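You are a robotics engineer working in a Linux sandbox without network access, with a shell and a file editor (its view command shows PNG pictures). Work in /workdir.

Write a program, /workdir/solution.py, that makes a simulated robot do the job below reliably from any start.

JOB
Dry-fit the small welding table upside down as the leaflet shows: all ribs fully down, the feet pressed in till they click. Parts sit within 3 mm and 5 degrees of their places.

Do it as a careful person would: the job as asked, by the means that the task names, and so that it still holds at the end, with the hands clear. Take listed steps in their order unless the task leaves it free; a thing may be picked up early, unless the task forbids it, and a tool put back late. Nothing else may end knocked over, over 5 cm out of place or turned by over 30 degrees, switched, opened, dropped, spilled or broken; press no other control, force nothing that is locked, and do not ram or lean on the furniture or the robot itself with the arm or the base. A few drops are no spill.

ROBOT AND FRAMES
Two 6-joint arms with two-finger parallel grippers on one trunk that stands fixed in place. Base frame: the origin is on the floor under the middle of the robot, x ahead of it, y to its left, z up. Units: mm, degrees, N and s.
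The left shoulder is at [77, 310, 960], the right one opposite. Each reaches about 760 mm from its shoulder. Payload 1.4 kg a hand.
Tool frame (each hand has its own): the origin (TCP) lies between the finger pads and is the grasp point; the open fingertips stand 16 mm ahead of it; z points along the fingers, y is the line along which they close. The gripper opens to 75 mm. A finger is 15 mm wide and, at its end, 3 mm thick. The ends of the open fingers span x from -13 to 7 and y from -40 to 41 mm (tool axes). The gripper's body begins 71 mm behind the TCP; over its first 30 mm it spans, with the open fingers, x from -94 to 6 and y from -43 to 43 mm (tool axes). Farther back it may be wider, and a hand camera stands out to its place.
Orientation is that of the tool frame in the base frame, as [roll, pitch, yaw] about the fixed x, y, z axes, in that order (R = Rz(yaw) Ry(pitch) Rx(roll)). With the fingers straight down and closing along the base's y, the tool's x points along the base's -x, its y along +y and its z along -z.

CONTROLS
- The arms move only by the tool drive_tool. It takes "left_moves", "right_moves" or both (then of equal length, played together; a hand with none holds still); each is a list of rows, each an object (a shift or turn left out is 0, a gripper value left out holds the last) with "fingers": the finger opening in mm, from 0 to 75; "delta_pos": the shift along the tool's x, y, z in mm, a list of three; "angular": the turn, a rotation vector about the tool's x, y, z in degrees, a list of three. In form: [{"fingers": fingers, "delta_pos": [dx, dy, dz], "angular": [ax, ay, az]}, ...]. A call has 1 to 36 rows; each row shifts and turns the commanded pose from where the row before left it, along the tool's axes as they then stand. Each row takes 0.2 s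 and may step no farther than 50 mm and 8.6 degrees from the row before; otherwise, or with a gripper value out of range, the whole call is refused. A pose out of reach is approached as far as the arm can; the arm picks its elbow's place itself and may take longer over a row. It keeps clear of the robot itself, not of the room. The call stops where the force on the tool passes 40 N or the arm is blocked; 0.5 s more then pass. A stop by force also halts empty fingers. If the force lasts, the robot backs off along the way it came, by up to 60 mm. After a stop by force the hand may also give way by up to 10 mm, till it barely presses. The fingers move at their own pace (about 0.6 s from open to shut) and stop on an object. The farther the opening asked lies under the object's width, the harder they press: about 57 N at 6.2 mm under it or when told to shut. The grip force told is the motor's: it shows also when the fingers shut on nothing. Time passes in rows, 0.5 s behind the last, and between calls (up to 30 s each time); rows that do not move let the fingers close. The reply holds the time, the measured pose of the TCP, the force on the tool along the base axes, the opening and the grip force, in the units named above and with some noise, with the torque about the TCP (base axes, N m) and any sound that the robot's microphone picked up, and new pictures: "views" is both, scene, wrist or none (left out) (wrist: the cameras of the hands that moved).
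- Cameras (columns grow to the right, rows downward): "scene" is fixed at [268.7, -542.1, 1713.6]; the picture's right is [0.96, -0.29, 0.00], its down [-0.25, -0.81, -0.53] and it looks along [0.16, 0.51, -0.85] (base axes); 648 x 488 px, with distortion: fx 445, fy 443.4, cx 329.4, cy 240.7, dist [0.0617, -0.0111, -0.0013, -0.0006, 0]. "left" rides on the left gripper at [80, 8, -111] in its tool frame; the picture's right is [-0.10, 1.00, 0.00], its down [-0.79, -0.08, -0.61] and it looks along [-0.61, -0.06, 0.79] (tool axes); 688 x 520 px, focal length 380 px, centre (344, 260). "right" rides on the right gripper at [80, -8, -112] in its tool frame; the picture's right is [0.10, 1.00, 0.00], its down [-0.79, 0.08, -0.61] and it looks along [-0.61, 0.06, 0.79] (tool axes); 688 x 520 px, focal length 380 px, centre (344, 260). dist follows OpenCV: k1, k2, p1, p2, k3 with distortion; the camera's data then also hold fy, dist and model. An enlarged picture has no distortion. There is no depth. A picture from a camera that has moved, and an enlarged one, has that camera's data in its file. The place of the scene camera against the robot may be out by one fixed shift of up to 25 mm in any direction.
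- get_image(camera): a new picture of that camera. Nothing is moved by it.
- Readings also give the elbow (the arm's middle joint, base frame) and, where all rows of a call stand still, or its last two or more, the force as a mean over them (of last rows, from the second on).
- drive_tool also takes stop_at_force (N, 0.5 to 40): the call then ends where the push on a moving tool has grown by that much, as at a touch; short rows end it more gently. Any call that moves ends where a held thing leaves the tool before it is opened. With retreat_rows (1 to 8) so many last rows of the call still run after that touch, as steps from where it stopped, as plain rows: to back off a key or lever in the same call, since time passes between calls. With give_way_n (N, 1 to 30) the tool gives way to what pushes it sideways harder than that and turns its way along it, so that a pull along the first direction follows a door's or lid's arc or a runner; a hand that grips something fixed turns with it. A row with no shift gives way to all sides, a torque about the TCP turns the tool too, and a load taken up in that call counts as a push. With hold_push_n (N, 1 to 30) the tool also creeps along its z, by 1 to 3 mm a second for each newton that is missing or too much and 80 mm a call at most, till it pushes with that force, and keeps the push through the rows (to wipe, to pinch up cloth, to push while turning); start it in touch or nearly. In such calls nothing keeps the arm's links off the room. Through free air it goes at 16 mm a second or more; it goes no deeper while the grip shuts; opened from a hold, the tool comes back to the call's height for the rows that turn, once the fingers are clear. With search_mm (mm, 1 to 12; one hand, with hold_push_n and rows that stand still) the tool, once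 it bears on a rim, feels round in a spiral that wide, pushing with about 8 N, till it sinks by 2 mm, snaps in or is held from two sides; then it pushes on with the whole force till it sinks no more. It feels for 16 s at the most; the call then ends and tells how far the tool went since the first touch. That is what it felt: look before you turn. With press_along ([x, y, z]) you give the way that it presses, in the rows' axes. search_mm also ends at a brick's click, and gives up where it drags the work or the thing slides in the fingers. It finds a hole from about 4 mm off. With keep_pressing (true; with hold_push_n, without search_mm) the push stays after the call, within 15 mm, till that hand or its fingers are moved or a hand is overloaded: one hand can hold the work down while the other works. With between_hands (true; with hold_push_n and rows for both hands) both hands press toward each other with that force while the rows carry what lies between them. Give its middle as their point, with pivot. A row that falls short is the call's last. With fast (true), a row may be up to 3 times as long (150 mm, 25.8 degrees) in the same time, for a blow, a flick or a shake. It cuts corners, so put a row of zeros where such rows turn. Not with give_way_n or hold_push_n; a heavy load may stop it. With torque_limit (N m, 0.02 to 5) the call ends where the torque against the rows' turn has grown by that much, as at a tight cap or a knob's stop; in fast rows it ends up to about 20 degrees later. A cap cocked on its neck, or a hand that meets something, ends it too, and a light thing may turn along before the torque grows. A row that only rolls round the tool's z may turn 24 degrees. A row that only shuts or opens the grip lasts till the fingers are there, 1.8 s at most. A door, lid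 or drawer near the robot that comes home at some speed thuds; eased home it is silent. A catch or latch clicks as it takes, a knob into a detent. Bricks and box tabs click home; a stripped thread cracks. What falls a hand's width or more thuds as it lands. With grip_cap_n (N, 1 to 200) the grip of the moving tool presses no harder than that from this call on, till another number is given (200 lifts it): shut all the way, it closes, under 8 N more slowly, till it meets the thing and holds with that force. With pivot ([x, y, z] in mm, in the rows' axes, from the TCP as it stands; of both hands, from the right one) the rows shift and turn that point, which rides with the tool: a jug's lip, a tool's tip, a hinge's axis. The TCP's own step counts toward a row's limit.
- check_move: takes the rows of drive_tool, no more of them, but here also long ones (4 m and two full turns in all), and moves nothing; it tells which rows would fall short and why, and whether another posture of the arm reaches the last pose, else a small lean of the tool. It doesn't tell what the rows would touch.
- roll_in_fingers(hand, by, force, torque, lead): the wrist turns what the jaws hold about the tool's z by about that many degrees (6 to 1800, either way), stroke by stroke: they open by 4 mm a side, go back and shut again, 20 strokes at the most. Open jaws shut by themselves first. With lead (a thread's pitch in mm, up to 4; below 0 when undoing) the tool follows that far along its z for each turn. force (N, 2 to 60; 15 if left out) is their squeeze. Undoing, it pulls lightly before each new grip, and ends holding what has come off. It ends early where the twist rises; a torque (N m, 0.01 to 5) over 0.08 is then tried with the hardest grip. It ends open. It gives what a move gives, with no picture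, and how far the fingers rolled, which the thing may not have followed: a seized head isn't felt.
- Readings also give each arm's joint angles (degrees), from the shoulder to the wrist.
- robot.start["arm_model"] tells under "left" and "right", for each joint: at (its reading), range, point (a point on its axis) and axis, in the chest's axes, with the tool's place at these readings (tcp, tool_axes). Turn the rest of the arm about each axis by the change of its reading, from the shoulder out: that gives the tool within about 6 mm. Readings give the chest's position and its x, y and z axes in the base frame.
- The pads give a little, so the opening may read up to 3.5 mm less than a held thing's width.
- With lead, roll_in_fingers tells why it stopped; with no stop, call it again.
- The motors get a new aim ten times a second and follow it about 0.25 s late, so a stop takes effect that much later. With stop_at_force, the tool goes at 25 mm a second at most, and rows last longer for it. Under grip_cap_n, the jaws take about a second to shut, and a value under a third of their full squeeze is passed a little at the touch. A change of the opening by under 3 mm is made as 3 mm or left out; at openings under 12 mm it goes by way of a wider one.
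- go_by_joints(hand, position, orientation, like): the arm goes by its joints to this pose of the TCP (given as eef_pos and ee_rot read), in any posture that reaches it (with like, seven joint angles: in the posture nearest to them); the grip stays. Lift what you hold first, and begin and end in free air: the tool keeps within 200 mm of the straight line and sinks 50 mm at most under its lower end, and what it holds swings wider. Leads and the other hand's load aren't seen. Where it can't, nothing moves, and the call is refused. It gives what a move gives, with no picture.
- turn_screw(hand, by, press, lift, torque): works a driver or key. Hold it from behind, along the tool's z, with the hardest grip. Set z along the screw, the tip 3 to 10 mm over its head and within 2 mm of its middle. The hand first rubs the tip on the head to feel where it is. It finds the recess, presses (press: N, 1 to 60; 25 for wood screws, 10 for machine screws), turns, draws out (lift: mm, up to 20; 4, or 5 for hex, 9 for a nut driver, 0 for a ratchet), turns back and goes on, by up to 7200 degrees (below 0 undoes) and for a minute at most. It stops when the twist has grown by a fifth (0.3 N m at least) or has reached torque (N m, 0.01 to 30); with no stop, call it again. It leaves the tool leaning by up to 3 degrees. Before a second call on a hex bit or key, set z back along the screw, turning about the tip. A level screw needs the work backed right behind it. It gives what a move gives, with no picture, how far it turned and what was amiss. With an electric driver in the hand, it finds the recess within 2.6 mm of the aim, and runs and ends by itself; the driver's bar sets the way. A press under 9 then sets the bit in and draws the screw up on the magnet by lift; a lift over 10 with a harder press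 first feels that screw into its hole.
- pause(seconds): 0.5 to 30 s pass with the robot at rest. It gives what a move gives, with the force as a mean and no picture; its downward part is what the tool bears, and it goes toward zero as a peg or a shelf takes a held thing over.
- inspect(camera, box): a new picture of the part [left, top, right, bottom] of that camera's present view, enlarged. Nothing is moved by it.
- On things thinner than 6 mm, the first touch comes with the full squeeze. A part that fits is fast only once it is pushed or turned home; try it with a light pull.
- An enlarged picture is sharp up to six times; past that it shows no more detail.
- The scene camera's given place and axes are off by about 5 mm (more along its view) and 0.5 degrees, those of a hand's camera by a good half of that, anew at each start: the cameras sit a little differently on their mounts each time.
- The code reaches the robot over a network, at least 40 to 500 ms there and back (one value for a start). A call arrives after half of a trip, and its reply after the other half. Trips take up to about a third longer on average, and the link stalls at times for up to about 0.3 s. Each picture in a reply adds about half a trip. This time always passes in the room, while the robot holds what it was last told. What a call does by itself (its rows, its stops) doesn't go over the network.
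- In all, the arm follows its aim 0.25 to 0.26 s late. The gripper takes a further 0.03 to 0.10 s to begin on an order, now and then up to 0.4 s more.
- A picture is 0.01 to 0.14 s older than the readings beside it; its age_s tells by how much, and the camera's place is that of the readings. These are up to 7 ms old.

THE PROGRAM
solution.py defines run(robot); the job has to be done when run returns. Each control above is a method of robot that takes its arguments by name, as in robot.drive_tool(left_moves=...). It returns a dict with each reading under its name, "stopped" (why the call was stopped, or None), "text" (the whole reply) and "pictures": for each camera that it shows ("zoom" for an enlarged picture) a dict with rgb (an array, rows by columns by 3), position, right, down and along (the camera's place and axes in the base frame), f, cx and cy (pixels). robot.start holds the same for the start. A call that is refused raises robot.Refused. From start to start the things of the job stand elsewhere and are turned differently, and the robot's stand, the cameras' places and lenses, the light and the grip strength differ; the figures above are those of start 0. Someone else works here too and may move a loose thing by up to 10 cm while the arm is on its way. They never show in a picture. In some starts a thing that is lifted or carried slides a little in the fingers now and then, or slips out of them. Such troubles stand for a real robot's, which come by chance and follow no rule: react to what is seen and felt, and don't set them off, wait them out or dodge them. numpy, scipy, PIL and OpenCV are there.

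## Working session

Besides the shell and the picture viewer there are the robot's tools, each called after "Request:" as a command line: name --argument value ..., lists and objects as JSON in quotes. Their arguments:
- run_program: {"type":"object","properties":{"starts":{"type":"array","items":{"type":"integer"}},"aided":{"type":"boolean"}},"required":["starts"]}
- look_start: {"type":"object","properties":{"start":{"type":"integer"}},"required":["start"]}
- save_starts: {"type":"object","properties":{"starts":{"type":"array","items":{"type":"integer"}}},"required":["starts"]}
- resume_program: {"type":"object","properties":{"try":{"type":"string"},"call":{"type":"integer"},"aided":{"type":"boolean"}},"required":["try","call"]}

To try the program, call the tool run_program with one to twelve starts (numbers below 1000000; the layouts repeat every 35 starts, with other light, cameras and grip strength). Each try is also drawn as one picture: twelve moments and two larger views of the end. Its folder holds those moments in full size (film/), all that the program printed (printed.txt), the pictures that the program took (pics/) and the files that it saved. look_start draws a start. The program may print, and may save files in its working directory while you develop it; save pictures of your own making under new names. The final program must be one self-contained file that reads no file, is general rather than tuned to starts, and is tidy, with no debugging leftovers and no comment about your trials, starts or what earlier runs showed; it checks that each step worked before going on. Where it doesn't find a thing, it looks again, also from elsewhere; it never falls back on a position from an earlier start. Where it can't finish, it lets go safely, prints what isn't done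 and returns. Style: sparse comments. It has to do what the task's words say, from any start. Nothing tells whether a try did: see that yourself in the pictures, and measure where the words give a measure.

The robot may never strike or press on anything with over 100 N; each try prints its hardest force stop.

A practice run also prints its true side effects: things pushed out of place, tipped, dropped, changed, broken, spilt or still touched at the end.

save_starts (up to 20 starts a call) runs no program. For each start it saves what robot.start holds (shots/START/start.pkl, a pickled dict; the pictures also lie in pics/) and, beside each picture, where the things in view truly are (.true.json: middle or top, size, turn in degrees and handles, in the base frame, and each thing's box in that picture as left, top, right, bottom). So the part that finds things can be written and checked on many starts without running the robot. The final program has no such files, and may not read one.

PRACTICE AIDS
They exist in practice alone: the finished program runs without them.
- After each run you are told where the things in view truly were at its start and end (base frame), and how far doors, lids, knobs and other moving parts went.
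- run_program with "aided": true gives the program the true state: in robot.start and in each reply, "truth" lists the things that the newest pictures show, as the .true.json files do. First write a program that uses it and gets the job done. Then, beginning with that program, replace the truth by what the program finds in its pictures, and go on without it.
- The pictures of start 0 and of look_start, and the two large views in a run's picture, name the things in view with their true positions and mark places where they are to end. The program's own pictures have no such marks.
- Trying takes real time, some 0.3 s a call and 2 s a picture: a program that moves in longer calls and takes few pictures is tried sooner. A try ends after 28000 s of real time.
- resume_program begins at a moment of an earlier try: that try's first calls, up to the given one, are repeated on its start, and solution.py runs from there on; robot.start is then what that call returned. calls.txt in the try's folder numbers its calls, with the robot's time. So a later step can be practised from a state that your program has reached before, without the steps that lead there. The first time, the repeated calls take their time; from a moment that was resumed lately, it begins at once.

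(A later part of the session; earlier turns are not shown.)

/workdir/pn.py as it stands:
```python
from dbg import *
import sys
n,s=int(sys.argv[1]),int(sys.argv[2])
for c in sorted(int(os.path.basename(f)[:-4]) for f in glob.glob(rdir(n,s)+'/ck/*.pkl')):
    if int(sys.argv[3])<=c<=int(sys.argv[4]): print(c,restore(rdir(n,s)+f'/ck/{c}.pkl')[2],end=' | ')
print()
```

```bash
cd /workdir; for s in $(seq 241 252); do W=330 ./R 53 $s | grep -v '^$'; done
```

```text
== 241 ins 32
57 F-foot 377,-301,836 L@bring_plate S(47 0.72 0|367,-231,753|2) 
108 F-long 377,-66,804 L@insert S(418 0.81 0|375,-56,771|0) R4 
475 F-leg 256,-53,880 L@insert S(173 0.87 0|255,-76,804|89) 
535 F-leg 485,240,994 L@insert S(257 0.87 0|517,163,759|87) R11 H 
652 F-foot 522,-306,822 L@insert S(74 0.76 0|491,-357,759|0) 
710 F-foot 479,-223,957 L@insert S(7 0.87 0|253,-53,882|26) S(0 0.00 0|255,-52,866|0) !740:a part was not found  S(-5 0.81 0|367,-231,752|1) 
802 F-foot 256,-51,884 L@insert S(2 0.72 0|257,82,869|143) S(50 0.72 0|268,-246,754|78) R10 H !946:Snaga part does not go in  !1036:Snaga part does not go in  !1126:Snaga part does not go in  !1218:Snaga part does not go in  !1239:a part has left its place  !1284:the part or the plate is out L@pick S(23 0.97 0|254,-50,805|1) S(0
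== 242 ins 13
300 F-cross 475,-313,929 L@insert S(444 0.86 0|473,-389,768|89) R13 H 
382 F-leg 331,238,951 L@set_down S(12 0.90 24|386,357,800|0) S(-5 0.53 0|523,-175,842|174) !412:a part was not found  S(186 0.92 0|385,357,800|0) S(169 0.95 0|433,355,758|86) R59 
470 F-leg 348,109,1001 L@stand_up S(-9 0.51 0|387,-182,824|177) S(-25 0.46 0|525,-170,798|2) !501:a part was not found  S(1 0.90 0|386,356,800|179) 
608 F-leg 507,58,856 L@insert S(50 0.89 0|508,61,809|0) 
660 F-leg 386,232,959 L@set_down S(205 0.90 0|530,277,754|89) R8 H S(-39 0.80 60|505,60,793|1) S(-32 0.54 1|526,-17,806|177) S(-2 0.89 0|505,61,805|179) !778:a part was not found  S(-7 0.96 0|391,-181,806|0) S(-64 0.62 0|367,53,838|5) S(-1 0.98 0|391,-183,806|0) S(-13 0.86 0|505,61,806|0) !868:a part was not found  S(14 0.91 0|3
== 243 ins 19
L@pick S(710 0.95 0|424,122,772|0) L@pick S(504 0.85 0|422,229,773|0) 
299 F-cross 322,-104,816 L@insert S(203 0.88 0|322,-104,768|0) 
522 F-leg 271,52,878 L@insert S(81 0.84 0|319,48,806|89) R8 H L@pick S(89 0.81 0|337,-521,752|1) L@insert S(52 0.79 0|425,-298,754|75) R14 H 
== 244 ins 19
112 F-long 386,61,920 L@insert S(491 0.90 0|366,64,759|89) R14 H !182:Snaga part is not fully down R10 
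262 F-cross 426,-16,820 L@insert S(143 0.81 0|424,-18,768|0) 
481 F-leg 580,55,944 L@insert S(0 1.00 0|355,65,827|7) S(0 0.00 0|490,-169,806|0) !507:a part was not found  S(232 0.96 0|534,201,767|78) R15 H L@insert S(182 0.88 2|477,324,755|90) L@pick S(46 0.72 0|292,41,752|1) 
759 F-foot 408,-328,838 L@insert S(35 0.65 0|295,-326,752|176) R9 H 
== 245 ins 18
160 F-long 501,192,814 L@pick S(776 0.97 0|493,193,773|0) 
214 F-cross 564,-244,887 L@insert S(278 0.82 0|568,-276,770|0) 
434 F-leg 559,34,959 L@insert S(124 0.75 0|570,106,800|0) 
629 F-foot 443,-120,933 L@insert S(51 0.78 0|472,-228,750|2) 
== 246 ins 22
57 F-long 436,325,817 L@pick S(196 0.67 0|427,322,773|0) L@insert S(555 0.92 0|419,71,764|0) 
383 F-leg 351,94,860 L@insert S(156 0.74 0|290,133,801|0) !525:Snaga part does not go in  
576 F-leg 336,94,909 L@insert S(188 0.85 0|282,71,781|118) 
== 247 ins 19
82 F-long 432,-63,798 L@insert S(426 0.87 0|432,-63,765|0) 
135 F-long 499,0,928 L@insert S(248 0.74 0|541,10,746|86) S(202 0.81 0|611,106,754|89) R23 H !221:Snaga part is not fully down R6 
269 F-long 504,181,815 L@pick S(680 0.92 0|492,183,772|0) R15 H 
609 F-leg 418,303,1011 L@insert S(277 0.96 0|462,209,763|90) 
== 248 ins 17
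321 F-cross 510,-311,983 L@insert S(206 0.73 0|509,-357,789|9) 
375 F-leg 423,431,953 L@insert S(110 0.75 0|374,474,801|0) 
488 F-leg 260,-45,880 L@insert S(27 0.80 0|258,-42,806|0) S(68 0.86 0|259,-43,806|0) 
555 F-foot 422,-356,808 L@insert S(56 0.70 0|378,-386,752|3) 
649 F-foot 320,49,902 L@insert S(1 0.79 0|315,79,875|16) S(5 1.00 0|189,14,753|90) !678:a part was not found  S(1 0.74 0|356,17,765|163) R23 S(8 0.80 0|257,-50,873|103) S(9 0.87 0|205,-148,754|87) S(4 0.84 0|255,-39,878|173) !820:a part was not found  S(20 0.76 0|358,16,758|175) S(20 0.88 0|257,-43,854|178) S(32 0.83 0|359,18,75
== 249 ins 18
88 F-long 435,148,908 L@insert S(491 0.89 0|452,187,790|0) R9 
431 F-leg 495,-56,1034 L@insert S(0 0.86 0|253,-108,813|175) S(28 0.61 0|675,-148,788|86) !461:a part was not found  S(3 0.94 0|715,156,801|179) 
548 F-leg 263,25,880 L@insert S(33 0.82 0|261,25,809|0) S(255 0.91 0|418,99,769|81) R12 H L@pick S(91 0.76 0|311,-230,752|3) 
693 F-foot 525,-36,898 L@insert S(35 0.81 0|557,-125,749|0) 
757 F-foot 488,-120,884 L@insert S(72 0.88 0|487,-121,866|4) R35 !839:no free way  
== 250 ins 18
361 F-leg 527,99,951 L@insert S(270 0.88 0|533,172,800|0) 
412 F-leg 591,324,931 L@insert S(227 0.88 0|599,405,800|0) 
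== 251 ins 18
58 F-leg 369,380,824 L@bring_plate S(158 0.83 0|367,380,803|0) 
401 F-leg 496,108,899 L@insert S(219 0.90 0|476,148,800|0) 
488 F-leg 368,109,862 L@insert S(-31 0.58 0|339,-120,812|3) S(82 0.85 0|421,102,787|118) R13 H R67 
589 F-leg 763,222,976 L@stand_up !593:a part was not found  S(230 0.95 0|683,169,754|89) R42 L@stand_up S(297 0.95 0|686,174,753|90) R34 
752 F-foot 491,-221,874 L@insert S(101 0.88 0|524,-163,751|178) R37 H L@pick S(99 0.85 0|487,378,751|1) 
902 F-foot 487,-338,847 L@insert S(5 0.92 0|342,-121,862|97) S(43 0.77 0|495,-562,754|87) R14 H 
== 252 ins 19
420 F-leg 439,96,951 L@insert S(196 0.92 0|392,62,805|89) 
477 F-foot 469,-389,838 L@insert S(85 0.84 0|429,-445,752|1) 
532 F-foot 309,-75,814 L@insert S(120 0.83 0|284,-91,752|2) 
```

```bash
cd /workdir; cat conf.json; f() { echo "== $1"; grep -E 'HOP|TROUBLE|SEEK|FORCED|gripped| seen |REPLY' runs/053_start$1/log.txt | awk -v a=$2 -v b=$3 '$1>=a&&$1<=b' | sed -E 's/\[<Frame.*//' | cut -c1-125; }; f 241 700 950; f 248 645 900; python pn.py 53 241 700 900; python pn.py 53 248 640 900
```

```text
{"most":14,"exp":"/workdir/src/exp_slip.py","p":{"long":0.15,"cross":0.1,"leg":0.4,"foot":0.35}}
== 241
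703 2056 HOP foot right True 3.77 [380.2 -267.3 764.3] [255.2 -52.2 878.0] [-1.5 -12.0] 29.60 [0.0 0.0 0.0]
708 2076 gripped 29.00 [0.1 -0.4 0.7 0.2 0.1 0.0]
710 2080 FORCED foot [479.6 -223.9 957.0]
713 2085 TROUBLE Lost foot insert
726 2132 SEEK foot 7.43 0.87 0 [253.2 -53.2 882.8] 26.62
740 2197 SEEK foot 0.00 0.00 0 [255.2 -52.2 866.0] 0.00
740 2197 TROUBLE Trouble('a part was not found') 
788 2305 SEEK foot -5.45 0.81 0 [367.8 -231.3 752.1] 1.09
788 2305 HOP foot right True 3.60 [367.7 -231.1 765.2] [254.6 -52.9 878.0] [-1.5 -12.0] 29.60 [0.0 0.0 0.0]
793 2353 gripped 28.90 [1.8 1.1 0.7 -0.2 0.3 -0.1]
802 2374 FORCED foot [256.3 -51.9 884.1]
805 2379 TROUBLE Lost foot insert
819 2428 SEEK foot 2.81 0.72 0 [257.9 82.5 869.6] 143.43
833 2493 SEEK foot 50.30 0.72 0 [268.8 -246.0 754.9] 78.84
833 2493 HOP foot right False 10.89 [268.0 -234.3 757.3] False [0.0 83.7] 29.60 [0.0 0.0 0.0]
839 2544 gripped 28.90 [0.7 -0.3 0.3 0.1 0.2 0.1]
850 2574 gripped 29.10 [0.3 -0.1 0.5 0.1 0.1 0.0]
862 2612 HOP foot left True 4.31 [337.6 444.6 763.2] [254.6 -52.7 878.0] [-1.5 -12.0] 29.60 [0.0 0.0 0.0]
868 2628 gripped 29.00 [1.5 -0.6 0.9 0.1 0.3 -0.1]
892 2696 seen [15.9 17.4 31.2 4.8 -5.2 0.3]
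908 2738 seen [13.2 18.8 27.7 5.3 -3.9 0.1]
929 2788 seen [15.8 18.3 23.4 3.7 -3.7 0.1]
945 2829 seen [-2.7 19.5 16.0 3.8 2.4 0.8]
946 2831 TROUBLE Snag('a part does not go in') 
== 248
647 1810 gripped 28.80 [-0.6 1.2 -0.1 -0.2 -0.1 0.1]
649 1815 FORCED foot [320.8 49.9 902.9]
652 1820 TROUBLE Lost foot insert
665 1860 SEEK foot 1.54 0.79 0 [315.2 79.7 875.1] 16.27
678 1930 SEEK foot 5.62 1.00 0 [189.7 14.8 753.0] 90.98
678 1930 TROUBLE Trouble('a part was not found') 
726 2041 SEEK foot 1.98 0.74 0 [356.3 17.0 765.0] 163.47
726 2041 HOP foot left False 23.94 [233.9 81.8 765.2] False [2.0 5.0] 29.60 [-0.0 -0.0 -16.0]
733 2093 gripped 29.10 [-0.3 -0.2 1.0 0.1 -0.1 -0.0]
743 2121 HOP foot left True 3.70 [337.0 317.0 761.9] [313.9 78.6 878.0] [-1.5 -12.0] 29.60 [0.0 0.0 0.0]
748 2139 gripped 29.10 [1.6 -0.3 -0.1 -0.1 0.3 0.0]
768 2187 seen [-2.2 0.6 2.1 0.1 -0.7 -0.0]
772 2193 REPLY drive_tool None heard: snap
793 2254 SEEK foot 8.26 0.80 0 [257.9 -50.3 873.2] 103.05
806 2314 SEEK foot 9.68 0.87 0 [205.1 -148.6 754.8] 87.61
820 2382 SEEK foot 4.14 0.84 0 [255.1 -39.4 878.4] 173.54
820 2382 TROUBLE Trouble('a part was not found') 
868 2489 SEEK foot 20.03 0.76 0 [358.6 16.9 758.5] 175.60
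882 2560 SEEK foot 20.92 0.88 0 [257.5 -43.6 854.0] 178.97
896 2629 SEEK foot 32.04 0.83 0 [359.4 18.8 757.1] 179.47
896 2629 TROUBLE Trouble('a part or its place is out of reach') [] 
703 217 | 713 218 | 726 224 | 788 252 | 805 257 | 819 263 | 833 269 | 862 275 | 
640 207 | 652 208 | 665 214 | 726 242 | 743 245 | 779 256 | 793 262 | 806 268 | 868 296 | 882 302 | 896 308 | 
```

```bash
cd /workdir && cat conf.json && cat build.sh && wc -l src/*.py solution.py && awk 'length>124 {print FILENAME": "FNR": "length}' src/*.py
```

```text
{"most":14,"exp":"/workdir/src/exp_slip.py","p":{"long":0.15,"cross":0.1,"leg":0.4,"foot":0.35}}
#!/bin/bash
# ./build.sh dev | final
cd /workdir/src; F="kin.py shapes.py fit.py model.py find.py space.py scene.py plan.py arm.py job.py"
if [ "$1" = final ]; then cat $F | grep -vE '^\s*(note|checkpoint)\(' > ../solution.py
else (echo "import os; os.environ['OPENBLAS_NUM_THREADS']='1'"; cat $F tail.py) > ../solution.py; fi
cd ..; python -m py_compile solution.py && wc -l solution.py
   289 src/arm.py
    34 src/exp.py
    28 src/exp_drag.py
    34 src/exp_drop.py
    31 src/exp_end.py
    43 src/exp_enter.py
    20 src/exp_flip.py
    11 src/exp_old.py
    30 src/exp_slip.py
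    20 src/exp_zoom.py
   210 src/find.py
   264 src/fit.py
   635 src/job.py
   134 src/kin.py
    91 src/model.py
   396 src/plan.py
   222 src/scene.py
   102 src/shapes.py
   135 src/space.py
   112 src/tail.py
  2591 solution.py
  5432 total
src/exp.py: 20: 128
src/exp.py: 34: 219
src/exp_drag.py: 9: 187
src/exp_end.py: 15: 181
src/exp_enter.py: 5: 130
src/exp_enter.py: 25: 150
src/exp_slip.py: 2: 141
src/exp_zoom.py: 19: 127
src/job.py: 191: 199
src/job.py: 208: 144
src/job.py: 298: 141
src/job.py: 567: 190
src/job.py: 610: 173
src/plan.py: 313: 129
src/scene.py: 211: 130
src/tail.py: 12: 136
src/tail.py: 15: 176
src/tail.py: 38: 146
src/tail.py: 57: 186
src/tail.py: 58: 145
src/tail.py: 80: 141
src/tail.py: 90: 163
src/tail.py: 102: 223
```

```bash
cd /workdir && cat src/job.py
```

```text
NAMES = {'long': 'long rib', 'cross': 'cross rib', 'leg': 'leg', 'foot': 'foot'}
SURVEY = [(330, 130, -35, 12), (400, 200, -100, 10), (190, 60, -10, 0), (300, -20, 35, 12), (430, 250, 0, 28),
          (450, 480, -60, 15), (320, 330, 0, 15), (300, 300, 75, 5), (200, 520, -10, 10), (150, 330, 0, 0)]


def level(T):
    return frame(T[:3, 3], (0, 0, yaw_of(T)))


class Job:
    def __init__(self, robot):
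        self.robot, self.scene = robot, Scene()
        self.arms = [Arm(robot, hand) for hand in ('left', 'right')]
        self.arms[0].partner, self.arms[1].partner = self.arms[::-1]
        self.busy, self.placed_at, self.setbacks, self.hitch = None, np.eye(4), 0, 'parts were lost'

    # Moving about

    @staticmethod
    def parking(arm):
        return down((360, arm.side * 390, 1000) if arm.held else (270, arm.side * 430, 1005), 0, 10)

    def reach(self, arm, T, fingers=None, settle=False):
        """Takes the tool to a pose if there is a free way."""
        held = arm.held and (arm.held.shape, arm.held.T)
        space = Space(self.scene.parts(), arm.partner.balls())
        height = 55 if held and arm.held.kind == 'foot' else 135
        for _ in range(2):
            way = route(arm, space, arm.joints_for(T), max(arm.gap, fingers or 0), held, self.scene.inland, height)
            note('go', arm.hand, way and len(way[0]), way and way[1].min())
            if not way or arm.travel(*way, fingers, settle):
                return bool(way)
            if arm.bumped:
                break
        raise Trouble('the arm was stopped on its way')

    def park(self, arm):
        """The other arm may have to go first."""
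        for each in (arm, arm.partner, arm):
            if self.reach(each, self.parking(each), None if each.held else 0) and each is arm:
                return
        arm.line(arm.tool.T @ BACK if not arm.held else shifted(arm.tool.T, APPROACH * UP))
        raise Trouble('no free way')

    def go(self, arm, T, fingers=None, settle=False):
        if not self.reach(arm, T, fingers, settle):
            self.park(arm.partner)
            if not self.reach(arm, T, fingers, settle):
                raise Trouble('no free way')

    def make_room(self, arm, poses):
        """Parks the other arm if it is at work, or near any of these tool poses."""
        other, poses = arm.partner, np.array(poses)
        balls = arm_balls(arm, arm.aim(poses), poses, 50, arm.held and (arm.held.shape, arm.held.T))
        if other is self.busy or Space([], other.balls()).clearance(*balls, 0).min() < 25:
            self.park(other)
        self.busy = arm

    def watch(self, holder, pose, elsewhere=False):
        """Has the other arm look from the side at the place that a held part is going to."""
        arm = holder.partner
        centre, view = self.scene.plate.T[:3, 3], arm.sample
        poses = np.array([down(centre + rotm((0, 0, bearing)) @ (away, 0, up), bearing + 180 + aside, lean)
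                          for bearing in arm.side * np.arange(70, 151, 16) for away in (260, 310) for up in (190, 240)
                          for aside in (-30, 0, 30) for lean in (0, 15, 30)])
        poses = np.vstack([poses[arm.room(arm.aim(poses)) > 8], arm.tool.T[None]])
        free = np.ones(len(poses), bool)
        for T in (holder.tool.T, pose @ inv(holder.held.T)):
            space = Space(self.scene.parts(), arm_balls(holder, holder.aim(T), T, 50, (holder.held.shape, holder.held.T)))
            free &= space.around(arm, arm.aim(poses), poses, 0) > 30
        cameras = poses @ arm.mount
        points = [apply(pose, hull_balls(holder.held.shape)[::4, :3]) + z * UP for z in (0, 70)]
        points = np.vstack(points + [apply(self.scene.plate.T, SHAPES['plate'].pieces[::8, :3])])
        seen = view.shows(view.pixels(apply(np.linalg.inv(cameras), points)), 12).mean(1)
        ray = pose[:3, 3] - cameras[:, :3, 3]
        side_on = np.abs(ray @ holder.tool.T[:3, 1]) / np.linalg.norm(ray, axis=1)
        score = np.where(free, 3 * seen + side_on - np.linalg.norm(ray, axis=1) / 600, -9)
        score[-1] += 0.25
        score -= elsewhere * (np.linalg.norm(ray - ray[-1], axis=1) < 110)
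        for i in np.argsort(-score)[:4]:
            note('watch', score[i], seen[i], side_on[i], poses[i, :3, 3])
            if i == len(poses) - 1 or free[i] and self.reach(arm, poses[i], 0, settle=True):
                break

    # Seeing

    @staticmethod
    def outlook(arm, x, y, yaw, lean):
        """A tool pose high over the bench that has the camera as near above a place as the arm can bring it."""
        T = down((0, 0, 980), yaw, lean)
        T[:2, 3] = (x, y) - apply(T, arm.mount[:3, 3])[:2]
        while arm.room(arm.aim(T)) < 4:
            T[:2, 3] += 0.02 * (arm.base[:2] + (200, 0) - T[:2, 3])
        return T

    def tour(self, arm, shift=0):
        """Pictures of one arm's side of the bench, the first of them with open fingers."""
        arm.grip(75)
        shots = [(arm.picture(), arm.tool.reading, arm.gap)]
        for x, y, yaw, lean in SURVEY:
            arm.swing(self.outlook(arm, x + shift, arm.side * (y + shift), arm.side * (yaw - shift / 2), lean), 0)
            shots.append((arm.picture(), arm.tool.reading, arm.gap))
        arm.swing(self.parking(arm))
        return shots

    def circle(self, centre):
        """Pictures of one spot from several sides, taken by the nearer arm."""
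        arm, views = self.arms[int(centre[1] < 0)], []
        poses = np.array([down((0, 0, 0), yaw, lean) for yaw in range(-150, 151, 15) for lean in (-10, 0, 10, 20, 30)])
        rays = (poses @ arm.mount)[:, :3, :3] @ (0, -0.28, 0.96)
        poses = shifted(poses, centre - 290 * rays - (poses @ arm.mount)[:, :3, 3])
        self.park(arm.partner)
        q = arm.aim(poses)
        apart = np.where((arm.room(q) > 5) & (Space(self.scene.parts()).around(arm, q, poses, 0) > 25), 2 - rays[:, 2], 0)
        chosen = []
        while len(chosen) < 6 and apart.max() > 0.08:
            chosen.append(apart.argmax())
            apart = np.minimum(apart, np.linalg.norm(rays - rays[chosen[-1]], axis=1))
        for i in sorted(chosen):
            if self.reach(arm, poses[i], 0, settle=True):
                views.append(arm.view((arm.picture(), arm.tool.reading, arm.gap)))
        self.busy = arm
        return views

    def survey(self, shift):
        views = []
        for arm in self.arms:
            arm.swing(self.parking(arm))
        for arm in self.arms:
            shots = self.tour(arm, shift)
            shut = {**shots[1][0], 'rgb': np.median([s[0]['rgb'] for s in shots[1:6]], 0).astype(np.uint8)}
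            arm.mount = true_mount(arm.mount, [(shut, 0), (shots[0][0], 75)])
            views += [arm.view(shot) for shot in shots]
            arm.sample = views[-1]
        if not self.scene.calibrate(views):
            raise Trouble('the plate was not found')
        self.scene.furnish(views)
        for kind in KINDS:
            self.scene.gather(views, kind)
        self.scene.add_racks()
        for arm in self.arms:
            arm.expect(arm.tool, *arm.tool.reading)

    def look_again(self, shift):
        """Finds the plate anew and, with both hands free, the loose parts too."""
        scene, free = self.scene, [arm for arm in self.arms if not arm.held]
        for arm in self.arms:
            self.park(arm)
        views = [arm.view(shot) for arm in free for shot in self.tour(arm, shift)]
        if not scene.find_plate(views):
            raise Trouble('the plate was not found')
        for arm in free:
            arm.expect(arm.tool, *arm.tool.reading)
        if len(free) == 2:
            scene.review(views)
            for part in list(scene.lost):
                scene.seek(views, part, part.T)
            for kind in KINDS:
                scene.gather(views, kind)
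            scene.add_racks()

    def search(self, part):
        """Looks for a lost part from close by: where it last was, and on later searches round that place."""
        scene, n = self.scene, part.searches
        near = shifted(part.T, rotm((0, 0, 137 * n)) @ (-100 * (n > 0), 0, 0))
        part.searches += 1
        xy = apply(near, part.shape.hull.mean(0))[:2]
        below = [p.world[2, 3] for p in scene.fitted if p.kind == 'leg' and np.linalg.norm(p.middle[:2] - xy) < 25]
        views = self.circle(np.r_[xy, max(below, default=BENCH + 20)])
        if not views:
            raise Trouble('a part was not found')
        scene.learn_from(views, scene.plate)
        scene.review(views)
        if scene.seek(views, part, near):
            scene.review(views)
        elif n % 3 == 1:
            raise Trouble('a part was not found')

    def spot(self, arm, part):
        """Finds a loose part anew from close by."""
        T = part.T
        for rest, _ in KINDS[part.kind].rests:
            if abs(rest[2, 3] - T[2, 3]) < 3.5 and rest[2, :3] @ T[2, :3] > 0.995:
                T = shifted(T, (rest[2, 3] - T[2, 3]) * UP)
        part.expect(T, KINDS[part.kind].doubt(T, 2, 0))
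        views = [arm.view()]
        sets = fit(views, [part], [part], self.scene.parts())
        share, count = agreement(sets)
        note('spot', part.kind, share, count, agreement(sets, least=0.65)[0], twist(inv(T) @ part.T), sets, 'open' * (part.kind == 'leg') and ('open', openness(views, part.T, self.scene.parts()))[1])
        if share < 0.6 or count < 8 or agreement(sets, least=0.65)[0] < 0.2:
            part.T = T
            raise Lost(part)
        if part.kind == 'leg' and openness(views, part.T, self.scene.parts()) < -0.04:
            part.T = part.T @ END_OVER_END
            raise Snag('a leg stands on its open end')

    def sight_plate(self, arm, view, doubt=0.5):
        """Fits the hand and the plate, with all that is on it, to each other."""
        scene, plate = self.scene, self.scene.plate
        before, reading = plate.T, arm.tool.reading
        for shift in (doubt, 4 * doubt + 2):
            plate.expect(before, spread(shift, shift, 0.01, 0.002, 0.002, shift / 3))
            arm.expect(arm.tool, *reading)
            sets = fit([view], [plate] + scene.fitted, [arm.tool, plate], self.screens())
            share, count = agreement(sets)
            note('plate', share, count, surprise(arm.tool), twist(inv(arm.tool.T0) @ arm.tool.T), twist(inv(before) @ plate.T)[[0, 1, 5]], sets)
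            if share > 0.62 and count > 20 and surprise(arm.tool) < 60:
                arm.learn(arm.tool)
                return True
        plate.T = before
        arm.expect(arm.tool, *reading)
        return False

    def screens(self):
        return self.scene.parts() + [a.held for a in self.arms if a.held]

    def sight_held(self, arm, views):
        """Finds how the held part lies in the fingers; it may have slid."""
        part = arm.held
        T, cov = part.T, part.post + pivoting(inv(part.T), spread(0.6, 0.2, 0.6, 0.3, 0.6, 0.2))
        lengthwise = 20 if KINDS[part.kind].rib and len(views) > 1 else 0
        slide = pivoting(inv(T), spread(6, 0.3, 6, 0.5, 7, 0.5)) + spread(lengthwise, 0, 0, 0, 0, 0)
        outline, tries = Part(part.kind, np.eye(4), None, part, SHAPES.get('held ' + part.kind)), []
        for slid in (0, 1):
            part.expect(T, cov + slid * slide)
            sets = fit(views, [outline], [part], self.scene.parts() + [outline])
            share, count = agreement(sets)
            note('held', part.kind, share, count, twist(inv(T) @ part.T), np.sqrt(np.diag(part.post)), sets)
            tries.append((share * (count > 4) - 0.07 * slid, part.T, part.post))
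            if share > 0.93 and count > 4:
                break
        share, *found = max(tries, key=lambda t: t[0])
        part.expect(*(found if share > 0.6 else (T, cov)))
        return share > 0.6

    def sight(self, arm, pressed=False):
        """Finds the hand and what it holds against the plate, with the other hand's camera too."""
        scene, other = self.scene, arm.partner
        views = [arm.view(), other.view()]
        views[1].cover(*arm_balls(arm, arm.q, arm.tool.T, arm.gap))
        aside = self.sight_plate(other, views[1])
        if pressed:
            arm.tool.expect(arm.tool.T, arm.tool.cov + spread(2, 2, 2, 0.5, 0.5, 0.5))
            fit(views[:1], [scene.plate] + scene.fitted, [arm.tool], self.screens())
            note('pressed', twist(inv(arm.tool.T0) @ arm.tool.T))
        elif not self.sight_plate(arm, views[0]) and not aside:
            return False
        return self.sight_held(arm, views[:1 + aside])

    # Sliding the plate

    def grip_plate(self, arm, grasp, gap):
        """Sets the fingertips into two holes and pinches the web between them."""
        plate, tips = self.scene.plate, (1, 0, 13)
        for _ in range(4):
            arm.hold_still(shifted(plate.T @ grasp, 9 * UP), tips)
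            self.sight_plate(arm, arm.view())
            T = plate.T @ grasp
            arm.hold_still(shifted(T, 7 * UP), tips, 0.6)
            arm.line(T, step=2, settle=True)
            note('in holes', twist(inv(plate.T) @ arm.tool.T @ inv(grasp)))
            if (apply(arm.tool.T, tips) - apply(T, tips))[2] > 1.3:
                arm.bear(np.array([T] * 17), tips, circling(17, 2) - 2 * UP, 0, 0.8)
                note('circled', twist(inv(plate.T) @ arm.tool.T @ inv(grasp)))
            arm.bear(np.array([T] * 3), tips, -2 * UP)
            arm.grip(20)
            note('web', arm.gap, twist(inv(plate.T) @ arm.tool.T @ inv(grasp)))
            if gap - 16 < arm.gap < gap - 2:
                return
            arm.grip(gap - 3)
            arm.line(shifted(T, 15 * UP), step=3)
            arm.grip(gap)
        arm.line(shifted(T, 40 * UP))
        raise Trouble('the fingers missed the holes')

    def slide(self, arm, grasp, gap, target):
        plate = self.scene.plate
        self.make_room(arm, [plate.T @ grasp, target @ grasp])
        self.go(arm, shifted(plate.T @ grasp, 40 * UP), gap, settle=True)
        if not self.sight_plate(arm, arm.view()):
            raise Trouble('the plate is not where it was')
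        self.grip_plate(arm, grasp, gap)
        force, torque, tips = np.array([0, 0, -2.0]), 0.0, (1, 0, 13)
        for _ in range(45):
            left = twist(inv(plate.T) @ target)
            size = max(np.linalg.norm(left[:2]), 3 * abs(left[5]))
            if size < 6:
                break
            poses = between(plate.T, target, np.linspace(0, min(12 / size, 1), 4)[1:]) @ grasp
            arm.bear(poses, tips, force, torque)
            now = level(arm.tool.T @ inv(grasp))
            plate.T = shifted(now, (plate.T[2, 3] - now[2, 3]) * UP)
            force[:2] += 0.12 * (apply(poses[-1], tips) - apply(arm.tool.T, tips))[:2]
            force[:2] *= min(1, 22 / np.linalg.norm(force[:2]))
            torque = np.clip(torque + 0.08 * yaw_of(poses[-1] @ inv(arm.tool.T)), -2, 2)
            note('drag', twist(inv(plate.T) @ target)[[0, 1, 5]], force, torque, twist(inv(plate.T) @ arm.tool.T @ inv(grasp))[2:5], arm.gap)
< truncated lines 299-327 >
...part.expect(frame(off[:3] * (1, 0, 1), off[3:] * (0, 1, 0) - askew[3:]) @ inv(hop.grasp), pivoting(hop.grasp, play))

    def pick(self, hop):
        arm, part, way = hop.arm, hop.part, KINDS[hop.part.kind]
        part.T = hop.source
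        self.make_room(arm, [hop.tool] + ([] if hop.final or hop.target is None else [hop.target @ hop.grasp]))
        self.go(arm, hop.tool @ BACK, hop.opening, settle=True)
        self.spot(arm, part)
        hop.source = level(part.T) if way.rib and part.T[2, 2] > 0.975 and abs(part.T[2, 0]) < 0.05 else part.T
        lift = max(way.lift, way.hover * self.scene.on_plate(part))
        self.take(hop)
        self.scene.loose.remove(part)
        arm.line(shifted(hop.tool, lift * UP), step=5)

    def drag(self, arm, part, touch, shift):
        """Presses the fingertips on a lying rib and draws it along; it is then looked for anew."""
        tips, force = (1, 0, 16), -12 * UP
        self.make_room(arm, [part.T @ touch, shifted(part.T @ touch, shift)])
        self.go(arm, shifted(part.T @ touch, 30 * UP), 24, settle=True)
        self.spot(arm, part)
        T = part.T @ touch
        arm.hold_still(shifted(T, 8 * UP), tips, 2)
        arm.line(T, step=2)
        arm.bear(np.array([T] * 4), tips, np.outer(np.linspace(0.25, 1, 4), force))
        for share in np.r_[np.linspace(0, 1, 4 + int(np.linalg.norm(shift) / 7))[1:], 1, 1]:
            pose = shifted(T, share * shift)
            if not arm.bear(np.array([pose] * 2), tips, force):
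                break
            force[:2] = np.clip(force + 0.2 * (apply(pose, tips) - apply(arm.tool.T, tips)), -7, 7)[:2]
        part.T = shifted(part.T, (apply(arm.tool.T, tips) - apply(T, tips)) * (1, 1, 0))
        note('dragged', shift, apply(arm.tool.T, tips) - apply(T, tips), force)
        self.scene.lose(part)
        arm.line(shifted(pose, 30 * UP), step=4)

    def stand_up(self, arm):
        """Sets the held part down upright, if need be by way of the other hand."""
        part, way = arm.held, KINDS[arm.held.kind]
        self.sight_held(arm, [arm.view()])
        station = station_for(self.scene, arm, way, inv(part.T))
        if station is None and self.hand_over(arm):
            arm = arm.partner
            station = station_for(self.scene, arm, way, inv(part.T))
        if station is None:
            self.lay_down(arm)
        else:
            self.set_down(arm, station)

    def hand_over(self, giver):
        """Passes a part to the other hand, which takes it by its top."""
        taker, part, way = giver.partner, giver.held, KINDS[giver.held.kind]
        self.park(taker)
        pose, grasp = meeting(self.scene, giver, way, inv(part.T), giver.gap + 1) or (None, None)
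        if pose is None or not self.reach(giver, pose @ inv(part.T), settle=True):
            return False
        self.sight_held(giver, [giver.view()])
        if not self.reach(taker, part.world @ grasp @ BACK, way.opening, settle=True):
            return False
        offered = Part(part.kind, part.world, pivoting(frame(part.shape.hull.mean(0)), spread(3, 3, 3, 1, 1, 1)))
        sets = fit([taker.view()], [offered], [offered])
        note('offered', agreement(sets), twist(inv(part.world) @ offered.T), sets)
        try:
            self.take(Hop(0, taker, part, offered.T if agreement(sets)[0] > 0.55 else part.world, grasp))
        except Lost:
            if giver.held:
                return False
            raise
        giver.held, giver.load = None, 0.0
        giver.grip(opening_for(giver.gap))
        giver.line(giver.tool.T @ BACK)
        self.park(giver)
        self.sight_held(taker, [taker.view()])
        return True

    def lay_down(self, arm):
        """Puts the held part on the bare bench, any way up."""
        for T in lay_bys(self.scene, arm):
            if self.reach(arm, shifted(T, 30 * UP)):
                arm.line(T, step=4, settle=True)
                self.scene.lose(arm.let_go())
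                arm.grip(min(round(arm.gap) + 20, 75))
                arm.line(shifted(T, 50 * UP))
                return
        raise Trouble('there is no room to set a part down')

    def release(self, arm, pose):
        T, part = pose @ inv(arm.held.T), arm.let_go()
        part.T = pose
        arm.line(T, settle=True)
        note('letting go', twist(inv(T) @ arm.tool.T))
        arm.grip(KINDS[part.kind].opening)
        arm.line(T @ BACK, step=6, settle=True)
        return part

    def set_down(self, arm, pose):
        seat = Seat(arm, Node(np.eye(4)), pose)
        self.go(arm, seat.tool(25), settle=True)
        self.sight_held(arm, [arm.view()])
        seat.land()
        self.scene.loose.append(self.release(arm, level(arm.held.world)))

    def insert(self, arm, place):
        part, scene, way = arm.held, self.scene, KINDS[arm.held.kind]
        seat, arm.clicked = Seat(arm, scene.plate, place), False
        under = [p for p in scene.fitted if np.linalg.norm(p.T[:2, 3] - place[:2, 3]) < 5]
        self.make_room(arm, [seat.tool(0), seat.tool(way.hover + 20)])
        above = seat.tool(way.hover + 20)
        self.go(arm, above if arm.room(arm.joints_for(above)) > 6 else seat.tool(way.hover - 2), settle=True)
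        for attempt in range(4):
            if attempt % 2 == 0:
                self.watch(arm, seat.pose(0), attempt > 0)
                part.post = part.post + spread(1, 0, 1, 0, 0.5, 0) * attempt
                if not self.sight(arm):
                    raise Trouble('the part or the plate is out of sight')
                if under:
                    self.check(arm, under)
            seat.poise(1.5)
            self.sight(arm)
            seat.poise(0.8)
            seat.enter()
            seat.lower(5 if part.kind == 'foot' else 2.5)
            self.sight(arm, pressed=True)
            note('seen', seat.offset())
            if seat.offset()[2] < way.home and not seat.astray():
                break
            seat.back_out()
        else:
            raise Snag('a part does not go in')
        part.latched = part.kind == 'foot' and arm.press(seat.tool(0), seat.tip)
        self.release(arm, seat.pose(0))
        part.T, part.parent = place, scene.plate
        scene.fitted.append(part)
        self.check(arm, [p for p in scene.fitted if p.kind == part.kind and not p.latched], part)

    def press_home(self, foot):
        """Presses on a foot with shut fingers."""
        foot.presses += 1
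        leans, tips = np.array([0, 12, 24, 36, 48]), (1, 0, 16)
        touches = spin(2, np.arange(0, 360, 15))[:, None] @ np.array([tips_down(lean, 0) for lean in leans])
        poses, space = stages(foot.world @ touches, 30), Space(self.scene.parts([foot]))
        cost = np.array([grasp_cost(arm, poses, space, 0) + (leans / 25) ** 2 for arm in self.arms])
        a, *best = np.unravel_index(cost.argmin(), cost.shape)
        arm, touch = self.arms[a], touches[tuple(best)]
        self.make_room(arm, [foot.world @ touch])
        self.go(arm, shifted(foot.world @ touch, 30 * UP), 0, settle=True)
        if not self.sight_plate(arm, arm.view()):
            raise Trouble('the plate is out of sight')
        T, arm.clicked = foot.world @ touch, False
        arm.hold_still(shifted(T, 8 * UP), tips)
        arm.line(T, step=2)
        foot.latched = arm.press(T, tips)
        arm.line(shifted(T, 30 * UP), step=4)

    def check(self, arm, parts, newest=None):
        """Looks whether these parts sit in their places on the plate."""
        views = [arm.view(), arm.partner.view()]
        views[1].cover(*arm.balls())
        views = [view for view in views if self.sight_plate(view.arm, view)]
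        if not views:
            raise Trouble('the plate is out of sight')
        sets = [Edges(view, self.scene.fitted, self.screens()) for view in views]
        for edges in sets:
            edges.search(6, 4)
        for part in parts:
            share, count = agreement(sets, [part])
            note(' sits', part.kind, share, count) if newest is None else 0
            if part is newest or share < 0.65 and count > 15:
                self.check_seat(part, views)

    def check_seat(self, part, views):
        """A part that is not in its place counts as loose again."""
        scene, place, shares = self.scene, part.T, []
        for rise, tilt, lean in ((0.3, 0.2, 0.5), (2, 0.6, 5)):
            part.expect(place, spread(0.4, 0.4, rise, tilt, tilt, 0.4) + leaning(lean) * (part.kind == 'long'))
            seen = fit(views, [part], [part], self.screens())
            off, (share, count) = twist(inv(place) @ part.T), agreement(seen)
            note('check', part.kind, rise == 2, share, count, off, seen)
            shares.append(share)
        near = np.abs(off[:3]).max() < 2.4 and np.abs(off[3:]).max() < 3.5
        if count < 8 or max(shares) > 0.6 and (near or shares[0] > shares[1] - 0.08):
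            part.T = place
            return
        scene.fitted.remove(part)
        part.T, part.parent = part.world, None
        scene.loose.append(part)
        raise Snag('a part is not fully down') if share > 0.6 else Trouble('a part has left its place')

    # The job

    def open_places(self):
        """The places that are still empty, in the leaflet's order and within each step from far to near."""
        plate = self.scene.plate.T if self.scene.plate else np.eye(4)
        return [(kind, place) for kind, slots in STEPS
                for place in sorted((KINDS[kind].places[i] for i in slots), key=lambda T: -(plate @ T)[0, 3])
                if self.scene.empty(place)]

    def unlatched(self, most=np.inf):
        """The feet that sit in their legs but have not clicked, after fewer presses than that."""
        return [p for p in self.scene.fitted if p.kind == 'foot' and not p.latched and p.presses < most]

    def bring_plate(self):
        """Slides the plate to where all its places are in reach, with any leg or foot in its way set aside first."""
        scene = self.scene
        plan = plan_slide(scene, self.arms)
        for part in in_the_way(scene, plan[-1]) if plan else ():
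            swept = apply(between(scene.plate.T, plan[-1], (0.5, 1)), scene.plate.shape.pieces[:, :3])
            hop = hop_aside(scene, self.arms, part, swept.reshape(-1, 3), 42)
            if hop is None:
                raise Trouble('a part is in the way')
            note('ASIDE', part.kind, hop.source[:3, 3], hop.target[:3, 3])
            self.pick(hop)
            self.set_down(hop.arm, hop.target)
        if plan:
            self.slide(*plan)
        self.placed_at = scene.plate.T

    def advance(self):
        scene = self.scene
        checkpoint(self)
        for arm in self.arms:
            if arm.held:
                return self.stand_up(arm)
        for foot in self.unlatched(3):
            return self.press_home(foot)
        for part in scene.lost:
            if part.searches < 2:
                return self.search(part)
        if not scene.fitted and len(scene.loose + scene.lost) < 18 and self.setbacks < 2:
            raise Trouble('a part was not found')
        if not scene.fitted and np.linalg.norm(scene.plate.T - self.placed_at) > 8:
            return self.bring_plate()
        kind, place = self.open_places()[0]
        hop = self.choose(kind, scene.plate.T @ place)
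        if hop is None:
            for part in scene.lost:
                if part.kind == kind and part.searches < 12:
                    return self.search(part)
            raise Trouble('a part or its place is out of reach')
        hop.part.hops += 1
        if isinstance(hop, Drag):
            return self.drag(*hop)
        note('HOP', kind, hop.arm.hand, hop.final, hop.cost, hop.source[:3, 3], hop.target is not None and hop.target[:3, 3], twist(hop.grasp @ FLIP)[[0, 4]], hop.width, hop.skew[[1, 3, 5]])
        turned = inv(scene.plate.T) @ hop.target if hop.final else None
        try:
            self.pick(hop)
            if hop.final:
                self.insert(hop.arm, turned)
            elif hop.target is None:
                self.stand_up(hop.arm)
            else:
                self.set_down(hop.arm, hop.target)
        except Trouble as trouble:
            if not isinstance(trouble, Lost):
                KINDS[kind].avoid(hop.grasp)
            raise

    def choose(self, kind, goal):
        """The next hop. Parts that have fallen over or lie on the plate go first, as they may be in the way."""
        scene, arms, rng = self.scene, self.arms, np.random.default_rng(self.setbacks)
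        parts = [p for p in scene.loose if p.kind == kind and p.hops < 12]
        for group in [[p] for p in parts if scene.on_plate(p) or p.T[2, 2] < 0.95] + [parts] * bool(parts):
            points = np.array([goal[:3, 3]] + [p.middle for p in group])
            rescues = [partial(way, scene, arms, part, rng) for way in (rescue_hop, freeing_drag) for part in group]
            for plan in [partial(next_hop, scene, arms, group, goal)] + rescues:
                hop = plan() or clearing_hop(scene, arms, plan, points)
                if hop:
                    return hop

    def assemble(self):
        doubtful = False
        while (self.open_places() or self.unlatched(3)) and self.setbacks < 20:
            try:
                shift = (0, -25, 25)[self.setbacks % 3]
                if self.scene.plate is None:
                    self.survey(shift)
                elif doubtful:
                    self.look_again(shift)
                doubtful = False
                self.advance()
            except Lost as lost:
                note('TROUBLE', 'Lost', lost.args[0].kind, traceback.extract_tb(lost.__traceback__)[2].name)
                self.scene.lose(*lost.args)
                self.setbacks += 1
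            except (Trouble, ValueError, IndexError) as trouble:
                note('TROUBLE', repr(trouble), traceback.extract_tb(trouble.__traceback__)[2:][:1], '' if isinstance(trouble, Trouble) else 'CRASH' + traceback.format_exc())
                note(self.setbacks > CONF.get('most', 6) and 1 / 0)
                self.setbacks, doubtful, self.hitch = self.setbacks + 1, not isinstance(trouble, Snag), trouble

    def finish(self):
        """Empties the hands, takes them clear and tells what is not done."""
        for arm in self.arms * 2 if self.scene.plate else ():
            with suppress(Trouble):
                if arm.held:
                    self.stand_up(arm)
                self.park(arm)
        left = Counter(kind for kind, _ in self.open_places())
        if left:
            print('Not fitted:', ', '.join(f'{count} x {NAMES[kind]}' for kind, count in left.items()), f'({self.hitch})')
        if self.unlatched():
            print('Feet that have not clicked:', len(self.unlatched()))
        elif not left:
            print('The table is dry-fitted.')


def run(robot):
    job = Job(robot)
    try:
        job.assemble()
    finally:
        job.finish()
```

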